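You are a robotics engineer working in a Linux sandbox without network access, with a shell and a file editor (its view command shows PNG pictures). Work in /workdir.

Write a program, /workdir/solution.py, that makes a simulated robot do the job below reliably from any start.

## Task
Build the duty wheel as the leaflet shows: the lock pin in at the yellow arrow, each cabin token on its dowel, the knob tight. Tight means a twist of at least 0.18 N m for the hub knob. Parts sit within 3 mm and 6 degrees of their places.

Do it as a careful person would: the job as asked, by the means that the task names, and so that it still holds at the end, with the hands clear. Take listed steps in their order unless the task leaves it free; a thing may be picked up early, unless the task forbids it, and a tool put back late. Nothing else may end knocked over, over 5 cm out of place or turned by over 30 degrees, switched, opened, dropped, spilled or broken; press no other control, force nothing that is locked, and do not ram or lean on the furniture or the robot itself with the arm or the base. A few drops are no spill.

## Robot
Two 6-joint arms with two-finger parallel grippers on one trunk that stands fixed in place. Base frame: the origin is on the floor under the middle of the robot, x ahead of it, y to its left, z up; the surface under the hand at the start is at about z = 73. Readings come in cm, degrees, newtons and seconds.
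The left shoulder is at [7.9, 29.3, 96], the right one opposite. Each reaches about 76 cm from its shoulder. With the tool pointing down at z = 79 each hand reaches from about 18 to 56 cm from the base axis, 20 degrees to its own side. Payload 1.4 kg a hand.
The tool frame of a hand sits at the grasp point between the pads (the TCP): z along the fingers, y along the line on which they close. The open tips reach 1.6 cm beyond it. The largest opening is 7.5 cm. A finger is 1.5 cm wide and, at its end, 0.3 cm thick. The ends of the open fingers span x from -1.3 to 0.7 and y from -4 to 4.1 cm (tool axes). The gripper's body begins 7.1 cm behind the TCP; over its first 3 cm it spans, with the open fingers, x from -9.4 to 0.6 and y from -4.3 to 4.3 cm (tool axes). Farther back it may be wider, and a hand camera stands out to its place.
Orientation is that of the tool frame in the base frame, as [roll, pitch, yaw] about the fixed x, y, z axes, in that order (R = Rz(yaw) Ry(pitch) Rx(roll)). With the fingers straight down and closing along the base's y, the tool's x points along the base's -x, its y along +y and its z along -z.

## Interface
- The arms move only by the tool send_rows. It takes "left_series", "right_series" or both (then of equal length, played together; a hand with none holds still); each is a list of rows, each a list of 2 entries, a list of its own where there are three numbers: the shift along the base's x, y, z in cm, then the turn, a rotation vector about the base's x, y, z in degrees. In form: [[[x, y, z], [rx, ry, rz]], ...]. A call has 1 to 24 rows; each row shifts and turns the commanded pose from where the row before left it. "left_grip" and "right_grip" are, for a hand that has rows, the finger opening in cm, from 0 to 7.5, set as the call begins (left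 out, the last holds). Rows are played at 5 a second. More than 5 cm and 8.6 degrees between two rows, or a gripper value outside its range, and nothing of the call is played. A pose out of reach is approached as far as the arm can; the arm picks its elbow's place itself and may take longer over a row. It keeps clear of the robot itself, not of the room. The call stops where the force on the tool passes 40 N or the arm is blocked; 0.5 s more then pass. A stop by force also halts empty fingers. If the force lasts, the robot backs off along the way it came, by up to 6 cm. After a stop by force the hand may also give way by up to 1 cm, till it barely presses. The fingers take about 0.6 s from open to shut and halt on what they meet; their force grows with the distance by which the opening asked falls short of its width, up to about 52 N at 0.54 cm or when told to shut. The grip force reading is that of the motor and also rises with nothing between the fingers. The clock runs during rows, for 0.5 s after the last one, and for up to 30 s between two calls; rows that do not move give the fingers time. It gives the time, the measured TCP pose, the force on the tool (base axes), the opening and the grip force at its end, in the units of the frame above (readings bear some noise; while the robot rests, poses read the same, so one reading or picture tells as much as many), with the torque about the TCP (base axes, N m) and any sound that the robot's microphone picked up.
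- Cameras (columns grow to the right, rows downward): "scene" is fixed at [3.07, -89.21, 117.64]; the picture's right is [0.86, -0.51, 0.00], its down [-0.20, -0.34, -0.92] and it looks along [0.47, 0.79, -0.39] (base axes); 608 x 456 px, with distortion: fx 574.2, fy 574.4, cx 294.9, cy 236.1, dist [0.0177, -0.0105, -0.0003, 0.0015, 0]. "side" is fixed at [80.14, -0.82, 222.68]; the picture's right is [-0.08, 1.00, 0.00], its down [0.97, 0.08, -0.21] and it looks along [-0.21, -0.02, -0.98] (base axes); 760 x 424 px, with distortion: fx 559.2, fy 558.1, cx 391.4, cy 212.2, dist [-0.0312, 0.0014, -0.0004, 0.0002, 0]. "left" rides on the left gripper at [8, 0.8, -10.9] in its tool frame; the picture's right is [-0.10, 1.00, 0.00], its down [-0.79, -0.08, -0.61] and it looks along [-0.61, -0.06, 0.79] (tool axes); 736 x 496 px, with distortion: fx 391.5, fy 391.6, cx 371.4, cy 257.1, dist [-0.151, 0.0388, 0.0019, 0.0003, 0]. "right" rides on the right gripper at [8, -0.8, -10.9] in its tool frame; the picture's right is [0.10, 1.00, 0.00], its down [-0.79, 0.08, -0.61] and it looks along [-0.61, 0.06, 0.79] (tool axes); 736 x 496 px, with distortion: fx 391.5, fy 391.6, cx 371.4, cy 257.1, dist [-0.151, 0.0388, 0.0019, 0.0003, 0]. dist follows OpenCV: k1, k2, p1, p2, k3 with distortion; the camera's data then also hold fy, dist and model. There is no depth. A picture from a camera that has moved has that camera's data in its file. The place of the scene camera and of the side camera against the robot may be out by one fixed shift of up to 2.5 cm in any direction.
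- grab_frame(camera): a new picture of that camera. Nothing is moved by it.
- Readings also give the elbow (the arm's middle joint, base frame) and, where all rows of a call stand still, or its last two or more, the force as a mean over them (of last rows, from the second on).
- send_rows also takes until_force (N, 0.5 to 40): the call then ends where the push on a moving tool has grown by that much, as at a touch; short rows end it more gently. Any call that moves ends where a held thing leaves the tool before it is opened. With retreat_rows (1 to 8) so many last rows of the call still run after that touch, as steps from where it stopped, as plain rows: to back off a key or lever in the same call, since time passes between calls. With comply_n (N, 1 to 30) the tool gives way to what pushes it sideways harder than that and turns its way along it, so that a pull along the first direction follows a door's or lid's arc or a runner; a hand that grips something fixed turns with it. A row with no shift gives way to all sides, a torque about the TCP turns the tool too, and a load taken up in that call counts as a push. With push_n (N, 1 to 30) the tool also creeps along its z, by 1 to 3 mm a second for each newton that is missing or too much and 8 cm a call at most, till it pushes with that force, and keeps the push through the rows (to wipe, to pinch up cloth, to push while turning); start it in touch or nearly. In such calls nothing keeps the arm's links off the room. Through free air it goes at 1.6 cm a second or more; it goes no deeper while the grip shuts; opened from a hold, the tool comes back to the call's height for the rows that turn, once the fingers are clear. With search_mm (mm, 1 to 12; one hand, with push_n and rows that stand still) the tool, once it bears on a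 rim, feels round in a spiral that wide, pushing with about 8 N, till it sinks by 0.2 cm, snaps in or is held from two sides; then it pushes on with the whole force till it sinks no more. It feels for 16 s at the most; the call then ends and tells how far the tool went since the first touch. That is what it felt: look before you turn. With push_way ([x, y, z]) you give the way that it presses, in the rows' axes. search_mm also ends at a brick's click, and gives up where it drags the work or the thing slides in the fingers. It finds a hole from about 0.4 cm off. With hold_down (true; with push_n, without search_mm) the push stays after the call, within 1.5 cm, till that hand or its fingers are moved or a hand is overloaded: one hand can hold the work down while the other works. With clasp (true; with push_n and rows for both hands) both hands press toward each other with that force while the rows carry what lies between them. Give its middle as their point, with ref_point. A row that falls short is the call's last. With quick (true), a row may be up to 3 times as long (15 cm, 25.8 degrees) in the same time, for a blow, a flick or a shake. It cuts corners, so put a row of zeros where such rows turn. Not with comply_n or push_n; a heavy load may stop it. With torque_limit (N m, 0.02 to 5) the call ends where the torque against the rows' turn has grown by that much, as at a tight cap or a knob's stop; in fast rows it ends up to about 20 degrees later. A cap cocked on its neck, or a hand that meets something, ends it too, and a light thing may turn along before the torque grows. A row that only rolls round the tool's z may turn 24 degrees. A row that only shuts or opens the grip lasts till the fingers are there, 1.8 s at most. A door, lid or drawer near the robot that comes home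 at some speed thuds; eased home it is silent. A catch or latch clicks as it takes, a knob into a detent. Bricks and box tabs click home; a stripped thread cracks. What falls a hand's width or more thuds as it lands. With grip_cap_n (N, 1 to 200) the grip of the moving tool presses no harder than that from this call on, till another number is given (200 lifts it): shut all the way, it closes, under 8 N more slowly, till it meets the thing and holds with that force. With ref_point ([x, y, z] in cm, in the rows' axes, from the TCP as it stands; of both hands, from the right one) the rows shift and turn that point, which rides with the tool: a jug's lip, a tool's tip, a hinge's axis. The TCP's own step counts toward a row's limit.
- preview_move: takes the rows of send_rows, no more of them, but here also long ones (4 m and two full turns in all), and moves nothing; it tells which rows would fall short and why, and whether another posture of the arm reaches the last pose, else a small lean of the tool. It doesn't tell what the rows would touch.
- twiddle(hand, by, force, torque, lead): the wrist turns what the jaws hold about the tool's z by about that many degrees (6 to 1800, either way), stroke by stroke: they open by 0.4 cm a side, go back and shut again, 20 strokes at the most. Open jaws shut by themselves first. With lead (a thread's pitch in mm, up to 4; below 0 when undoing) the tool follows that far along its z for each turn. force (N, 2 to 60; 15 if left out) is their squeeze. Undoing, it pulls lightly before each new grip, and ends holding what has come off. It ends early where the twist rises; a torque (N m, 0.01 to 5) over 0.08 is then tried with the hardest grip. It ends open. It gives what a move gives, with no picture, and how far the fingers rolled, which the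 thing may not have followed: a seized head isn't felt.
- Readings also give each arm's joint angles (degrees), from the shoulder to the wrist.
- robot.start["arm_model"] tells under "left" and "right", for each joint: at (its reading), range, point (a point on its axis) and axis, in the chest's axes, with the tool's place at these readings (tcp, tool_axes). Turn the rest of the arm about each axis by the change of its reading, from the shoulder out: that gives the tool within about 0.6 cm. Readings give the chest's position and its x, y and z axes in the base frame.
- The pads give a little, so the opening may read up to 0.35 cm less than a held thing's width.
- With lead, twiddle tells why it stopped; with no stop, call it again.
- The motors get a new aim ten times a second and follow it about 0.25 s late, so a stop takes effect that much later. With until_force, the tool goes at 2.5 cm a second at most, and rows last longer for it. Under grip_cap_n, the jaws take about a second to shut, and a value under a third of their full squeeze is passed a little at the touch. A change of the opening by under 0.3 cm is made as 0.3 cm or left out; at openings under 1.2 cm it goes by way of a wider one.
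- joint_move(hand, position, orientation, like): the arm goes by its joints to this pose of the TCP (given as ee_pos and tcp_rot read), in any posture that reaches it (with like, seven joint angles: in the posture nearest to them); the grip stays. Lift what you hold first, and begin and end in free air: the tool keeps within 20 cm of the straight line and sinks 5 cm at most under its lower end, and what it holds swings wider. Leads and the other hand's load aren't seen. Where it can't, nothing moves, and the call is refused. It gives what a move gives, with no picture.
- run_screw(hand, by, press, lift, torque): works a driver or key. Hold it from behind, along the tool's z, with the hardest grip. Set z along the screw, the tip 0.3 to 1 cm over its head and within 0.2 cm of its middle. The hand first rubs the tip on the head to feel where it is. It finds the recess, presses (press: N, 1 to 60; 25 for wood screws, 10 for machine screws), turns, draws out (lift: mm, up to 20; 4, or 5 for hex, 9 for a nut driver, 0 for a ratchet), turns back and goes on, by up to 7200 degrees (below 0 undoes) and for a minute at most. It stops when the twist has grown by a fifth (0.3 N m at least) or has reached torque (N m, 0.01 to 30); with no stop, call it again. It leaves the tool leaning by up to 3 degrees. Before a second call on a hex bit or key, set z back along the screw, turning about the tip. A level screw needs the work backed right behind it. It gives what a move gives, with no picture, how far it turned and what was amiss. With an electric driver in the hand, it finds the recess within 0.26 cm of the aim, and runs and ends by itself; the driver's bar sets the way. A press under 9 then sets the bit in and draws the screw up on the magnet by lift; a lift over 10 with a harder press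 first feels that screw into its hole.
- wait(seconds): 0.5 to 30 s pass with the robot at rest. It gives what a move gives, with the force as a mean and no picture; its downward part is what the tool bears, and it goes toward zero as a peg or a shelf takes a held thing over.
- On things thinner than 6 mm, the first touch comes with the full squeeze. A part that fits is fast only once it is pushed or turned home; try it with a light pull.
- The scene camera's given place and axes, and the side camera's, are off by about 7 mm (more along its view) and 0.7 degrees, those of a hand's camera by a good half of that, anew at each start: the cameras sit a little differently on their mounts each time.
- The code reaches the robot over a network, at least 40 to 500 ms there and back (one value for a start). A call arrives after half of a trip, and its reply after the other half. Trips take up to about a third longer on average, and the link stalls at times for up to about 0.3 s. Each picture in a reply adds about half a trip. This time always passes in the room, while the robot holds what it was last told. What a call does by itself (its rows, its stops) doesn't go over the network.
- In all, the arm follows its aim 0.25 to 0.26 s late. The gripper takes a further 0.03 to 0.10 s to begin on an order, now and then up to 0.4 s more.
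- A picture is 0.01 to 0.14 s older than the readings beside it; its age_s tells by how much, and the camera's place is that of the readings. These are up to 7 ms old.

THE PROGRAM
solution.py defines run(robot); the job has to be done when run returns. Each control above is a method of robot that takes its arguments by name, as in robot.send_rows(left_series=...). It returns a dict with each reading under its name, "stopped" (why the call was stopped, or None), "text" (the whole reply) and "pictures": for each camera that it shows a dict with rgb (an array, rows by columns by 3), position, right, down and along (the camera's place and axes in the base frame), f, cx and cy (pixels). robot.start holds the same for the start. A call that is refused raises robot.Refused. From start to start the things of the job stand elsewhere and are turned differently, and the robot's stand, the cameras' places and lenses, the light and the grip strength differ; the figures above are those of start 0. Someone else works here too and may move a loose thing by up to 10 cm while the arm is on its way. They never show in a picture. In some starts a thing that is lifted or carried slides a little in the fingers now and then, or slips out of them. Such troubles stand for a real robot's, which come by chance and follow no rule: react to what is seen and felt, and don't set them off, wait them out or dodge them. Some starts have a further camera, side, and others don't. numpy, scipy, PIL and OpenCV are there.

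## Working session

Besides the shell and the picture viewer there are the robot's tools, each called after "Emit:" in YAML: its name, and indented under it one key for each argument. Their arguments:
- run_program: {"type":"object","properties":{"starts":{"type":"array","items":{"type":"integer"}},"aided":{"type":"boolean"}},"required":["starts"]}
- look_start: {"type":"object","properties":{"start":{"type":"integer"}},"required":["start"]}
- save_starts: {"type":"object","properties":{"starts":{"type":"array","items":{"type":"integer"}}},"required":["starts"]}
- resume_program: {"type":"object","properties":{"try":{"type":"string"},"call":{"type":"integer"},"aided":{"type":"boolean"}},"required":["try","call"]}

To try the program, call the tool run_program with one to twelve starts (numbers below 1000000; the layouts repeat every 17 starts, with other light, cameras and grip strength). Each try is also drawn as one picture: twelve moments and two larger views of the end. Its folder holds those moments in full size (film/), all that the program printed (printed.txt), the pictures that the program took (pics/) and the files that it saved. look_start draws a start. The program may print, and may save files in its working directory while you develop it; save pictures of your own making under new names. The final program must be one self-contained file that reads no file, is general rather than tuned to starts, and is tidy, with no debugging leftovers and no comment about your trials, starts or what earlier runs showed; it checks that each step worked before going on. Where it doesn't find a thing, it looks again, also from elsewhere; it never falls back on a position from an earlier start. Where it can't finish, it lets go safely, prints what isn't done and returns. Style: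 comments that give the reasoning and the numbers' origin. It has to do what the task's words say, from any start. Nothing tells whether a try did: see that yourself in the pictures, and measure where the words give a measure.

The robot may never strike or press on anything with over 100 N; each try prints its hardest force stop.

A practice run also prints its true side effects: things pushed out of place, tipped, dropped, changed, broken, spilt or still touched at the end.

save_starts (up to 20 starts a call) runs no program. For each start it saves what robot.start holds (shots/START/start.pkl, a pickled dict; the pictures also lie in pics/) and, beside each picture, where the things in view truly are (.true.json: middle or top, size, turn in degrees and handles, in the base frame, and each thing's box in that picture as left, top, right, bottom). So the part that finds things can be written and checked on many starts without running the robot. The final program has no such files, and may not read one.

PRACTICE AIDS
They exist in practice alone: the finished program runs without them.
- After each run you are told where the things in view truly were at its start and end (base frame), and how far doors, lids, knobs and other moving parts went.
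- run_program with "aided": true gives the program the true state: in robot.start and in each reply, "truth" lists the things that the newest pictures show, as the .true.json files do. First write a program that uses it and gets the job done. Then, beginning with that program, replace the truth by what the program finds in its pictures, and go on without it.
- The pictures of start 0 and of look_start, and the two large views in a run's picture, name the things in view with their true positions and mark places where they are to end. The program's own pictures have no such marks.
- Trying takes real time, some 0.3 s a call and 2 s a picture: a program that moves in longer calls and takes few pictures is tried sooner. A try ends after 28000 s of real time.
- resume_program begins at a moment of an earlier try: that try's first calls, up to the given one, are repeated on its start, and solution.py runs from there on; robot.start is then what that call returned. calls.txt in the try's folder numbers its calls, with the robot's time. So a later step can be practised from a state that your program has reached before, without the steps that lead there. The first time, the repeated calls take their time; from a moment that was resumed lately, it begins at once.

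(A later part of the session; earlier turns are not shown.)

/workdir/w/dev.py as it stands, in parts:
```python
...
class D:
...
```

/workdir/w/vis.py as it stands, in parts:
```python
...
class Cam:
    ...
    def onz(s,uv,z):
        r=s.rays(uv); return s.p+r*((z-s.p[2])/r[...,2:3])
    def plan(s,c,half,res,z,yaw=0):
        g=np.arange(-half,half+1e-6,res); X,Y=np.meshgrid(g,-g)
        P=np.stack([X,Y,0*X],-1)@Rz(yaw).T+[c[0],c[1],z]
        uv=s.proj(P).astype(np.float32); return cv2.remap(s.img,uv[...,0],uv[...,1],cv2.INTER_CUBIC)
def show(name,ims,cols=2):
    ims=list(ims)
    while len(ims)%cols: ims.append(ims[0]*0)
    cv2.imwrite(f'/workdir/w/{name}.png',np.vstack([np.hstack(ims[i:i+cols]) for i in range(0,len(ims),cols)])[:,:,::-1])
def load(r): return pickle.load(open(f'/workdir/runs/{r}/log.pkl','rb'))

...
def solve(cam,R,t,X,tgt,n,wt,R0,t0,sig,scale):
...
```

```bash
cd /workdir/w; cat > t6.py <<'E'
from vis import *
import json,collections
S=collections.defaultdict(list); ims=[]
for s in range(17):
    d=pickle.load(open(f'../shots/{s}/start.pkl','rb'))
    for h in('left','right'):
        im=d['pictures'][h]['rgb']; c=Cam(d['pictures'][h])
        P=c.onz(np.stack(np.meshgrid(np.arange(0,736,8),np.arange(0,200,8)),-1),73)
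        px=im[0:200:8,::8][(P[...,0]>20)&(P[...,1]<50)].astype(float); px=px[(px[:,0]>px[:,1]*1.05)&(px[:,1]>px[:,2]*1.15)&(px[:,0]>60)]
        tb=np.median(px,0); S['table'].append(np.r_[tb,tb])
        for t in json.load(open(f'../shots/{s}/pics/000_{h}.true.json'))['things']:
            x0,y0,x1,y1=t['box']
            if y1>330 or x0<2 or x1>733 or y0<2 or t['name']=='duty board' or (y1>200 and 100<x1 and x0<660 and not(x0>300 and x1<450)): continue
            w,hh=(x1-x0)//4,(y1-y0)//4; S[t['name']].append(np.r_[np.median(im[y0+hh:y1-hh,x0+w:x1-w].reshape(-1,3),0),tb])
    ims.append(cv2.resize(d['pictures']['left']['rgb'][:330],None,fx=.5,fy=.5))
for k,v in S.items():
    v=np.array(v); n=v[:,:3]/v[:,3:]*[125,100,65] if k!='table' else v[:,:3]
    hs=cv2.cvtColor((n/255).astype(np.float32)[None],cv2.COLOR_RGB2HSV)[0]; hs[:,0]=(hs[:,0]+30)%360-30
    print(k,len(v),np.median(n,0).round(),'hsv min',hs.min(0),'max',hs.max(0))
show('a',ims[:16],4)
E
python3 t6.py
```

```text
Traceback (most recent call last):
  File "/workdir/w/t6.py", line 12, in <module>
    x0,y0,x1,y1=t['box']
                ~^^^^^^^
KeyError: 'box'
```

View /workdir/w/a.png

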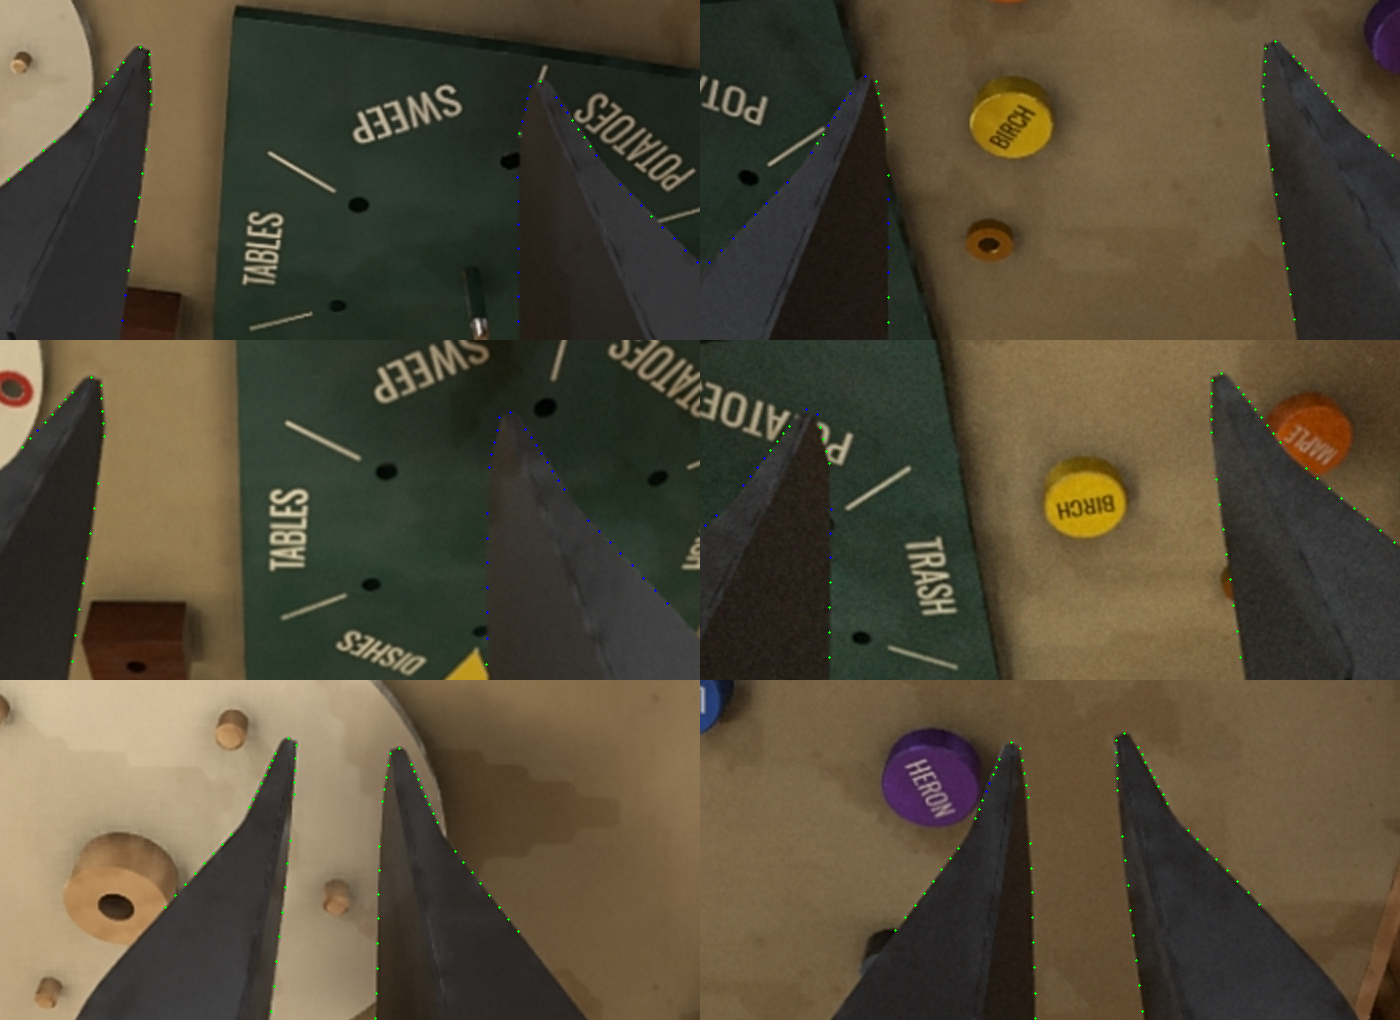

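```bash
cd /workdir/w; sed -i "s/x0,y0,x1,y1=t\['box'\]/x0,y0,x1,y1=t.get('box',[0]*4)/" t6.py; python3 t6.py
```

```text
table 34 [123. 101.  68.] hsv min [29.59  0.36  0.37] max [38.33  0.52  0.65]
brass collar 8 [100.  60.   9.] hsv min [29.27  0.82  0.26] max [35.97  0.97  0.47]
blue cabin token 13 [ 42.  63. 108.] hsv min [218.63   0.5    0.26] max [226.54   0.67   0.49]
yellow cabin token 9 [187. 143.  13.] hsv min [44.3   0.9   0.65] max [47.64  0.95  0.88]
red cabin token 9 [147.  35.  21.] hsv min [5.37 0.44 0.53] max [9.56 0.93 0.7 ]
green cabin token 17 [39. 88. 37.] hsv min [104.47   0.48   0.25] max [127.52   0.64   0.44]
orange cabin token 8 [177.  84.  20.] hsv min [22.11  0.86  0.48] max [25.57  0.95  0.81]
spacer ring 6 [36. 28. 22.] hsv min [24.38  0.15  0.12] max [43.29  0.48  0.27]
purple cabin token 5 [77. 39. 79.] hsv min [290.38   0.49   0.24] max [320.35   0.53   0.39]
hub knob 3 [30. 25. 18.] hsv min [24.71  0.29  0.11] max [32.78  0.45  0.14]
```

View /workdir/w/a.png

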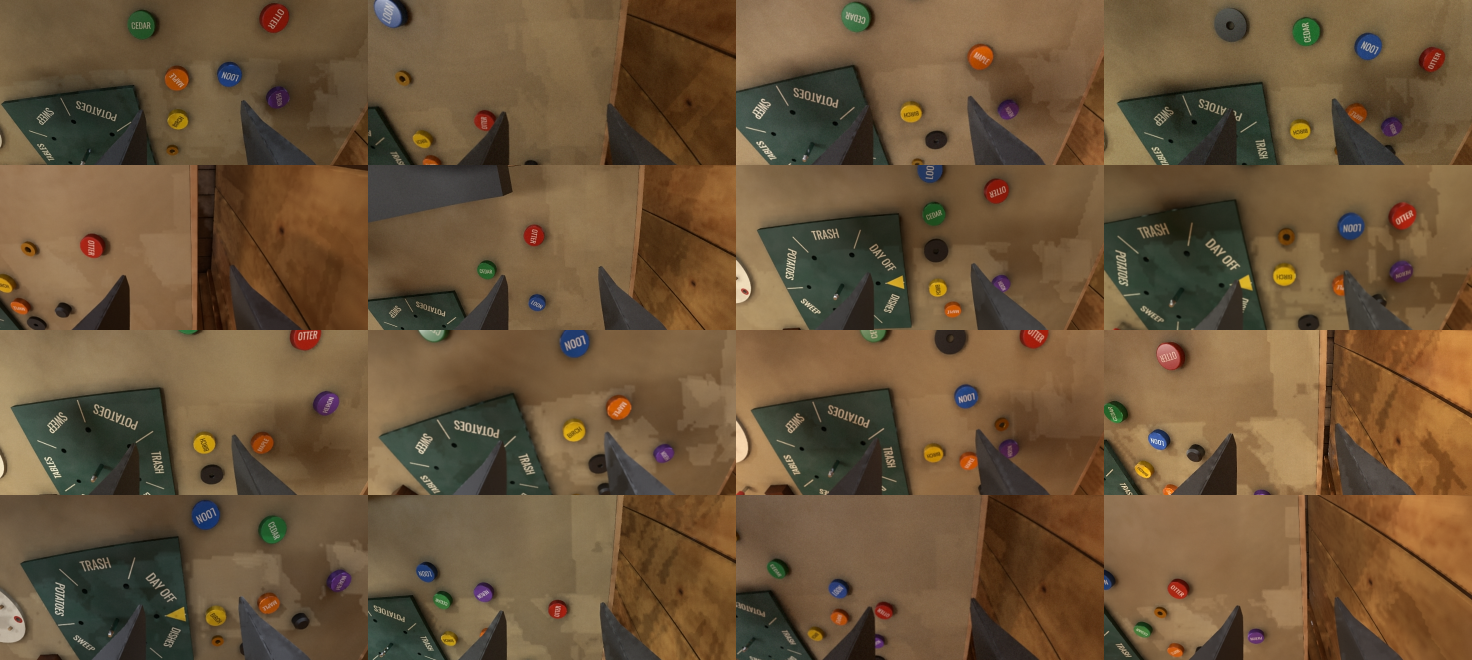

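```bash
mkdir -p /workdir/src; cd /workdir/src; cat > 10_base.py <<'E'
"""Build the duty wheel: spacer, disc, lock pin, six tokens, collar, knob."""
import itertools

import cv2
import numpy as np
from scipy.optimize import least_squares
from scipy.spatial.transform import Rotation

TABLE = 73.0
UP = np.array([0.0, 0.0, 1.0])


class Trouble(Exception):
    """A step went wrong in a way that a new look and a new attempt may mend."""


# ---------------------------------------------------------------- rotations

def turn(vector):
    """Matrix of a rotation vector in degrees."""
    return cv2.Rodrigues(np.radians(np.asarray(vector, float)))[0]


def turn_of(matrix):
    """Rotation vector of a matrix, in degrees."""
    return Rotation.from_matrix(matrix, ).as_rotvec(degrees=True)


def rot_x(a):
    return turn([a, 0, 0])


def rot_y(a):
    return turn([0, a, 0])


def rot_z(a):
    return turn([0, 0, a])


def wrap(angle):
    return (angle + 180) % 360 - 180


def norm(vector):
    return float(np.linalg.norm(vector))


def heading(vector):
    return float(np.degrees(np.arctan2(vector[1], vector[0])))


def angle_between(a, b):
    return float(np.degrees(np.arctan2(norm(np.cross(a, b)), np.dot(a, b))))


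def turn_onto(a, b):
    """Smallest rotation that takes the unit vector a to the unit vector b."""
    axis = np.cross(a, b)
    return turn(axis / (norm(axis) + 1e-12) * angle_between(a, b))


# --------------------------------------------------------------- kinematics
# Lengths and ranges are those of robot.start["arm_model"].  The six angles are
# counted alike for both arms: base, shoulder, elbow, wrist pitch, wrist swing, roll.

SHOULDER = {"left": np.array([6.0, 30.0, 96.0]), "right": np.array([6.0, -30.0, 96.0])}
UPPER_ARM, FOREARM, WRIST, TOOL = 26.4, np.array([24.5, 0, 6.0]), 7.4, np.array([4.4, 0, 16.63])
DOWN = np.diag([-1.0, 1.0, -1.0])
# A few degrees inside the stops, and the elbow 13 degrees short of straight, so that
# there is room for the command to lead the joint by its friction.
Q_LOW = np.array([-100.0, -80.0, 27.0, -83.0, -80.0, -113.0])
Q_HIGH = np.array([100.0, 110.0, 168.0, 83.0, 80.0, 113.0])


def tool_axes(yaw, pitch, roll=0.0):
    """Fingers down, their tips tilted by pitch toward the heading yaw."""
    return rot_z(yaw) @ rot_y(-pitch) @ rot_x(roll) @ DOWN


def forward(side, q):
    slope = q[1] + q[2] - 90
    hand = rot_y(slope + q[3] - 90)
    wrist = rot_y(q[1])[:, 2] * UPPER_ARM + rot_y(slope) @ FOREARM - hand[:, 2] * WRIST + [2, 0, 0]
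    base = rot_z(q[0])
    axes = base @ hand @ rot_x(q[4]) @ rot_z(q[5]) @ DOWN
    return SHOULDER[side] + base @ wrist + axes @ TOOL, axes


def inverse(side, place, axes):
    """Joint angles for a tool pose, or None where the arm is too short."""
    wrist = place - axes @ TOOL - SHOULDER[side]
    base = heading(wrist)
    m = rot_z(-base) @ axes @ DOWN
    hand = np.degrees(np.arctan2(m[0, 2], m[2, 2]))
    swing = np.degrees(np.arcsin(np.clip(-m[1, 2], -1, 1)))
    roll = np.degrees(np.arctan2(m[1, 0], m[1, 1]))
    x, _, z = rot_z(-base) @ wrist + rot_y(hand)[:, 2] * WRIST - [2, 0, 0]
    fore = norm(FOREARM)
    c = (x * x + z * z - UPPER_ARM ** 2 - fore ** 2) / (2 * UPPER_ARM * fore)
    if abs(c) > 1:
        return None
    bend = np.arccos(c)
    shoulder = np.degrees(np.arctan2(x, z) - np.arctan2(fore * np.sin(bend), UPPER_ARM + fore * c))
    elbow = np.degrees(bend + np.arctan2(FOREARM[2], FOREARM[0]))
    return np.array([base, shoulder, elbow, hand - shoulder - elbow + 180, swing, roll])


def jacobian(side, q, point=(0, 0, 0)):
    """Shift (cm) of a point of the tool and the tool's turn (degrees) for a degree of each joint."""
    place, axes = forward(side, q)
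    columns = []
    for step in np.eye(6) * 0.01:
        place2, axes2 = forward(side, q + step)
        spin = axes2 @ axes.T
        columns.append(np.r_[place2 - place + (axes2 - axes) @ point,
                             np.degrees([spin[2, 1], spin[0, 2], spin[1, 0]])] / 0.01)
    return np.array(columns).T
E
sed -i 's/from_matrix(matrix, )/from_matrix(matrix)/' 10_base.py
cat > 20_view.py <<'E'


# ----------------------------------------------------------------- pictures

class View:
    """A picture with the pose of its camera; the colours are balanced on the table's."""

    def __init__(self, picture, place, axes, gain=1.0, hidden=None):
        self.place, self.axes = place, axes
        self.focal = np.array([picture["f"], picture.get("fy", picture["f"])])
        self.middle = np.array([picture["cx"], picture["cy"]])
        self.dist = np.array(picture.get("dist", [0] * 5), float)
        # The slight blur takes out most of the grain and leaves edges where they are.
        self.rgb = cv2.GaussianBlur(np.float32(picture["rgb"] * gain), (0, 0), 0.7)
        self.hidden = np.zeros(self.rgb.shape[:2], np.float32) if hidden is None else hidden
        self.masks = {}

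    def project(self, points):
        c = (np.asarray(points, float) - self.place) @ self.axes
        depth = np.maximum(c[..., 2], 1e-3)
        x, y = np.clip(c[..., 0] / depth, -3, 3), np.clip(c[..., 1] / depth, -3, 3)
        r = np.minimum(x * x + y * y, 3)
        k1, k2, p1, p2 = self.dist[:4]
        g = 1 + k1 * r + k2 * r * r
        return np.stack([x * g + 2 * p1 * x * y + p2 * (r + 2 * x * x),
                         y * g + 2 * p2 * x * y + p1 * (r + 2 * y * y)], -1) * self.focal + self.middle

    def on_level(self, pixel, z):
        """Where a pixel's ray meets the level z; None if it does not."""
        lens = np.array([[self.focal[0], 0, self.middle[0]], [0, self.focal[1], self.middle[1]], [0, 0, 1]])
        flat = cv2.undistortPointsIter(np.array([[pixel]], float), lens, self.dist, None, None, (3, 30, 1e-8))
        ray = self.axes @ np.r_[flat.ravel(), 1]
        return self.place + ray * (z - self.place[2]) / ray[2] if ray[2] < -0.05 else None

    def sees(self, points):
        pixels = self.project(points)
        height, width = self.hidden.shape
        inside = ((pixels > 4) & (pixels < [width - 5, height - 5])).all(-1)
        ahead = (np.asarray(points) - self.place) @ self.axes[:, 2] > 3
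        return inside & ahead & (sample(self.hidden, pixels) < 0.5)

    def mask(self, colour):
        if colour not in self.masks:
            self.masks[colour] = np.float32(COLOURS[colour](*self.channels()))
        return self.masks[colour]

    def channels(self):
        if "hsv" not in self.masks:
            hue, sat, _ = cv2.split(cv2.cvtColor(self.rgb, cv2.COLOR_RGB2HSV))
            self.masks["hsv"] = ((hue + 20) % 360 - 20, sat, *cv2.split(self.rgb))
        return self.masks["hsv"]

    def lightness(self, channel=0):
        """Logarithm of one channel: its steps are the same in light and in shade."""
        return np.log(self.rgb[..., channel] + 20)


# The table is scaled to this colour.  The classes below are drawn round the hue (degrees),
# saturation and channels that each material then has, with room for shade and glare.
TABLE_RGB = np.array([125.0, 100.0, 65.0])
COLOURS = {
    "red": lambda h, s, r, g, b: (h < 14) & (s > 0.3) & (r > 55),
    "orange": lambda h, s, r, g, b: (h > 13) & (h < 29) & (s > 0.7) & (r > 60),
    "yellow": lambda h, s, r, g, b: (h > 39) & (h < 60) & (s > 0.62) & (r > 50),
    "green": lambda h, s, r, g, b: (h > 70) & (h < 150) & (g > 1.38 * b) & (g > 1.2 * r),
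    "blue": lambda h, s, r, g, b: (h > 195) & (h < 255) & (s > 0.3) & (b > r + 16),
    "purple": lambda h, s, r, g, b: (h > 262) & (s > 0.25) & (r + b > 2 * g + 20),
    "brass": lambda h, s, r, g, b: (h > 24) & (h < 44) & (s > 0.76) & (r > 35),
    "black": lambda h, s, r, g, b: (r - b < 19 - 0.0 * r) & (b - r < 14) & (g < r + 4) & (r < 110),
    "brown": lambda h, s, r, g, b: (h < 24) & (s > 0.35) & (r < 100) & (r > 1.4 * g),
    "board": lambda h, s, r, g, b: (g > r + 3) & (g > b - 4) & (g < 130),
    "cream": lambda h, s, r, g, b: (h > 15) & (h < 60) & (s < 0.4) & (s > 0.12) & (b > 85),
}


def sample(image, pixels):
    flat = np.float32(pixels).reshape(-1, 2)
    padded = np.resize(flat, (-(-len(flat) // 1024), 1024, 2))  # remap wants a map of modest sides
    values = cv2.remap(image, padded, None, cv2.INTER_LINEAR, borderMode=cv2.BORDER_REPLICATE)
    return values.reshape((-1,) + image.shape[2:])[:len(flat)].reshape(pixels.shape[:-1] + image.shape[2:])


def find_edges(view, key, pixels, normals, reach, floor):
    """How far along each normal the key image falls by more than floor, to a fraction of a pixel."""
    t = np.arange(-reach - 1, reach + 1.01, 0.5)
    profile = sample(key, pixels[:, None] + normals[:, None] * t[:, None])
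    fall, t = profile[:, :-4] - profile[:, 4:], t[2:-2]
    # A near edge that is clear enough beats a stronger one farther off.
    best = (np.minimum(fall, 4 * floor + 0.2 * fall) * np.exp(-0.5 * (t / reach) ** 2)).argmax(1)
    offset, found = t[best], fall[np.arange(len(best)), best] > floor
    s = np.arange(-2.5, 2.51, 0.5)
    between = s[1:] - 0.25
    for _ in range(2):  # the middle of the colour change, which no threshold biases
        colours = sample(view.rgb, pixels[:, None] + normals[:, None] * (offset[:, None] + s)[..., None])
        change = (np.diff(colours, axis=1) * (colours[:, 8] - colours[:, 2])[:, None]).sum(-1)
        weight = np.maximum(change, 0) ** 2 * np.exp(-0.5 * (between / 1.8) ** 2) + 1e-9
        offset = offset + weight @ between / weight.sum(1)
    return offset, found & (np.abs(offset) < reach + 1)


class Marks:
    """Points on a thing's edges, in its own frame, and the image in which those edges show.

    Seen from the camera, the key image is high on the left of the tangents.
    """

    def __init__(self, points, tangents, key, floor, weight=1.0):
        self.points, self.tangents, self.key, self.floor, self.weight = points, tangents, key, floor, weight


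class Pose:
    """Where a thing stands; after a fit also which share of its edges were found, and how well."""

    def __init__(self, place, axes=np.eye(3)):
        self.place, self.axes = np.array(place, float), axes
        self.share, self.count, self.spread = 0.0, 0, np.full(6, np.inf)

    def at(self, points):
        return np.asarray(points, float) @ self.axes.T + self.place

    def local(self, points):
        return (np.asarray(points, float) - self.place) @ self.axes

    @property
    def yaw(self):
        return heading(self.axes[:, 0])

    @property
    def lean(self):
        return angle_between(self.axes[:, 2], UP)


def match_edges(view, pose, marks, reach, covered):
    """For each visible mark: its point, the edge found for it, the normal there and a weight."""
    rows = []
    for m in marks:
        world = pose.at(m.points)
        keep = view.sees(world)
        if covered is not None:
            keep &= sample(covered, view.project(world)) < 0.5
        if not keep.any():
            continue
        pixels = view.project(world[keep])
        along = view.project(world[keep] + 0.01 * m.tangents[keep] @ pose.axes.T) - pixels
        normals = along[:, ::-1] * [-1, 1] / (np.linalg.norm(along, axis=1, keepdims=True) + 1e-12)
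        offset, found = find_edges(view, m.key, pixels, normals, reach, m.floor)
        rows.append(np.c_[m.points[keep], pixels + normals * offset[:, None], normals, found * m.weight])
    return np.vstack(rows) if rows else np.zeros((0, 8))


def fit(view, guess, marks_for, leeway, reaches, covered=None):
    """Move a model until its marks lie on the picture's edges.

    leeway is how far the guess may be out: three shifts in cm, three turns in degrees.
    Edges are sought within each of the reaches (pixels) in turn.
    """
    pose = Pose(guess.place, guess.axes)
    prior = 1 / np.array(leeway, float) ** 2
    for reach in reaches:
        rows = match_edges(view, pose, marks_for(pose), reach, covered)
        if len(rows) < 6:
            return Pose(guess.place, guess.axes)
        points, targets, normals, weights = rows[:, :3], rows[:, 3:5], rows[:, 5:7], rows[:, 7]
        for _ in range(4):
            world = pose.at(points)
            pixels = view.project(world)
            miss = ((targets - pixels) * normals).sum(1)
            slope = np.stack([((view.project(world + e) - pixels) * normals).sum(1) * 1000
                              for e in np.eye(3) / 1000], 1)
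            slope = np.c_[slope, np.radians(np.cross(world - pose.place, slope))]
            # Edges more than half the reach off are most likely another thing's.
            w = weights / (1 + (2 * miss / reach) ** 2) ** 2 / (reach / 4) ** 2
            stiffness = slope.T @ (slope * w[:, None]) + np.diag(prior)
            back = np.r_[guess.place - pose.place, turn_of(guess.axes @ pose.axes.T)]
            step = np.linalg.solve(stiffness, slope.T @ (w * miss) + prior * back)
            pose.place, pose.axes = pose.place + step[:3], turn(step[3:]) @ pose.axes
    good = (weights > 0) & (np.abs(miss) < 1.5)
    pose.count, pose.share = int(good.sum()), float(good.mean())
    pose.spread = np.sqrt(np.diag(np.linalg.inv(stiffness)))
    pose.rows, pose.miss = rows, miss
    return pose


def line(a, b, count):
    a, b = np.array(a, float), np.array(b, float)
    return a + np.outer((np.arange(count) + 0.5) / count, b - a), np.tile((b - a) / norm(b - a), (count, 1))


def circle(radius, z, count, middle=(0, 0)):
    a = np.arange(count) * 2 * np.pi / count
    return (np.c_[middle[0] + radius * np.cos(a), middle[1] + radius * np.sin(a), np.full(count, z)],
            np.c_[-np.sin(a), np.cos(a), np.zeros(count)])


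def joined(pieces):
    return np.vstack([p[0] for p in pieces]), np.vstack([p[1] for p in pieces])


def lathe(profile, middle=(0, 0), count=72):
    """Points on a round thing with this profile of (radius, height)."""
    return np.vstack([circle(radius, z, count, middle)[0] for radius, z in profile])


def outline(view, pose, profile, middle=(0, 0), spacing=4.0):
    """Points and tangents, some pixels apart, on the outline of a convex round thing."""
    points = lathe(profile, middle)
    c = (pose.at(points) - view.place) @ view.axes
    flat = c[:, :2] / np.maximum(c[:, 2:], 0.5) * view.focal
    hull = cv2.convexHull(np.float32(flat), clockwise=True, returnPoints=False).ravel()
    hull = np.r_[hull, hull[0]]
    run = np.r_[0, np.cumsum(np.linalg.norm(np.diff(flat[hull], axis=0), axis=1))]
    at = np.linspace(0, run[-1], int(np.clip(run[-1] / spacing, 16, 160)), endpoint=False)
    piece = np.searchsorted(run, at, side="right") - 1
    start, way = points[hull[piece]], points[hull[piece + 1]] - points[hull[piece]]
    part = (at - run[piece]) / (run[piece + 1] - run[piece])
    return start + way * part[:, None], way / np.linalg.norm(way, axis=1, keepdims=True)


def paint(view, canvas, points):
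    """Fill the convex shape of these points into a mask."""
    if ((points - view.place) @ view.axes[:, 2]).max() > 1:
        cv2.fillConvexPoly(canvas, cv2.convexHull(np.int32(view.project(points).round())), 1)
    return canvas


def grown(mask, pixels):
    return cv2.dilate(mask, cv2.getStructuringElement(cv2.MORPH_ELLIPSE, (2 * pixels + 1,) * 2))
E
cd ../w; cat > t7.py <<'E'
import pickle,sys
for f in ('10_base','20_view'): exec(open(f'/workdir/src/{f}.py').read())
from vis import load,show,Cam
np.set_printoptions(precision=2,suppress=True,linewidth=170)
L=load('007_start0')+load('007_start3'); ims=[]
for i in (22,23,24,25,76,77):
    c=Cam(L[i]['pic']); D=L[i]['truth']['dowel disc']; ims.append(c.plan(D['centre'],13,.05,73.8,D['yaw']))
show('a',ims,3)
E
python3 t7.py
```

```text
(no output)
```

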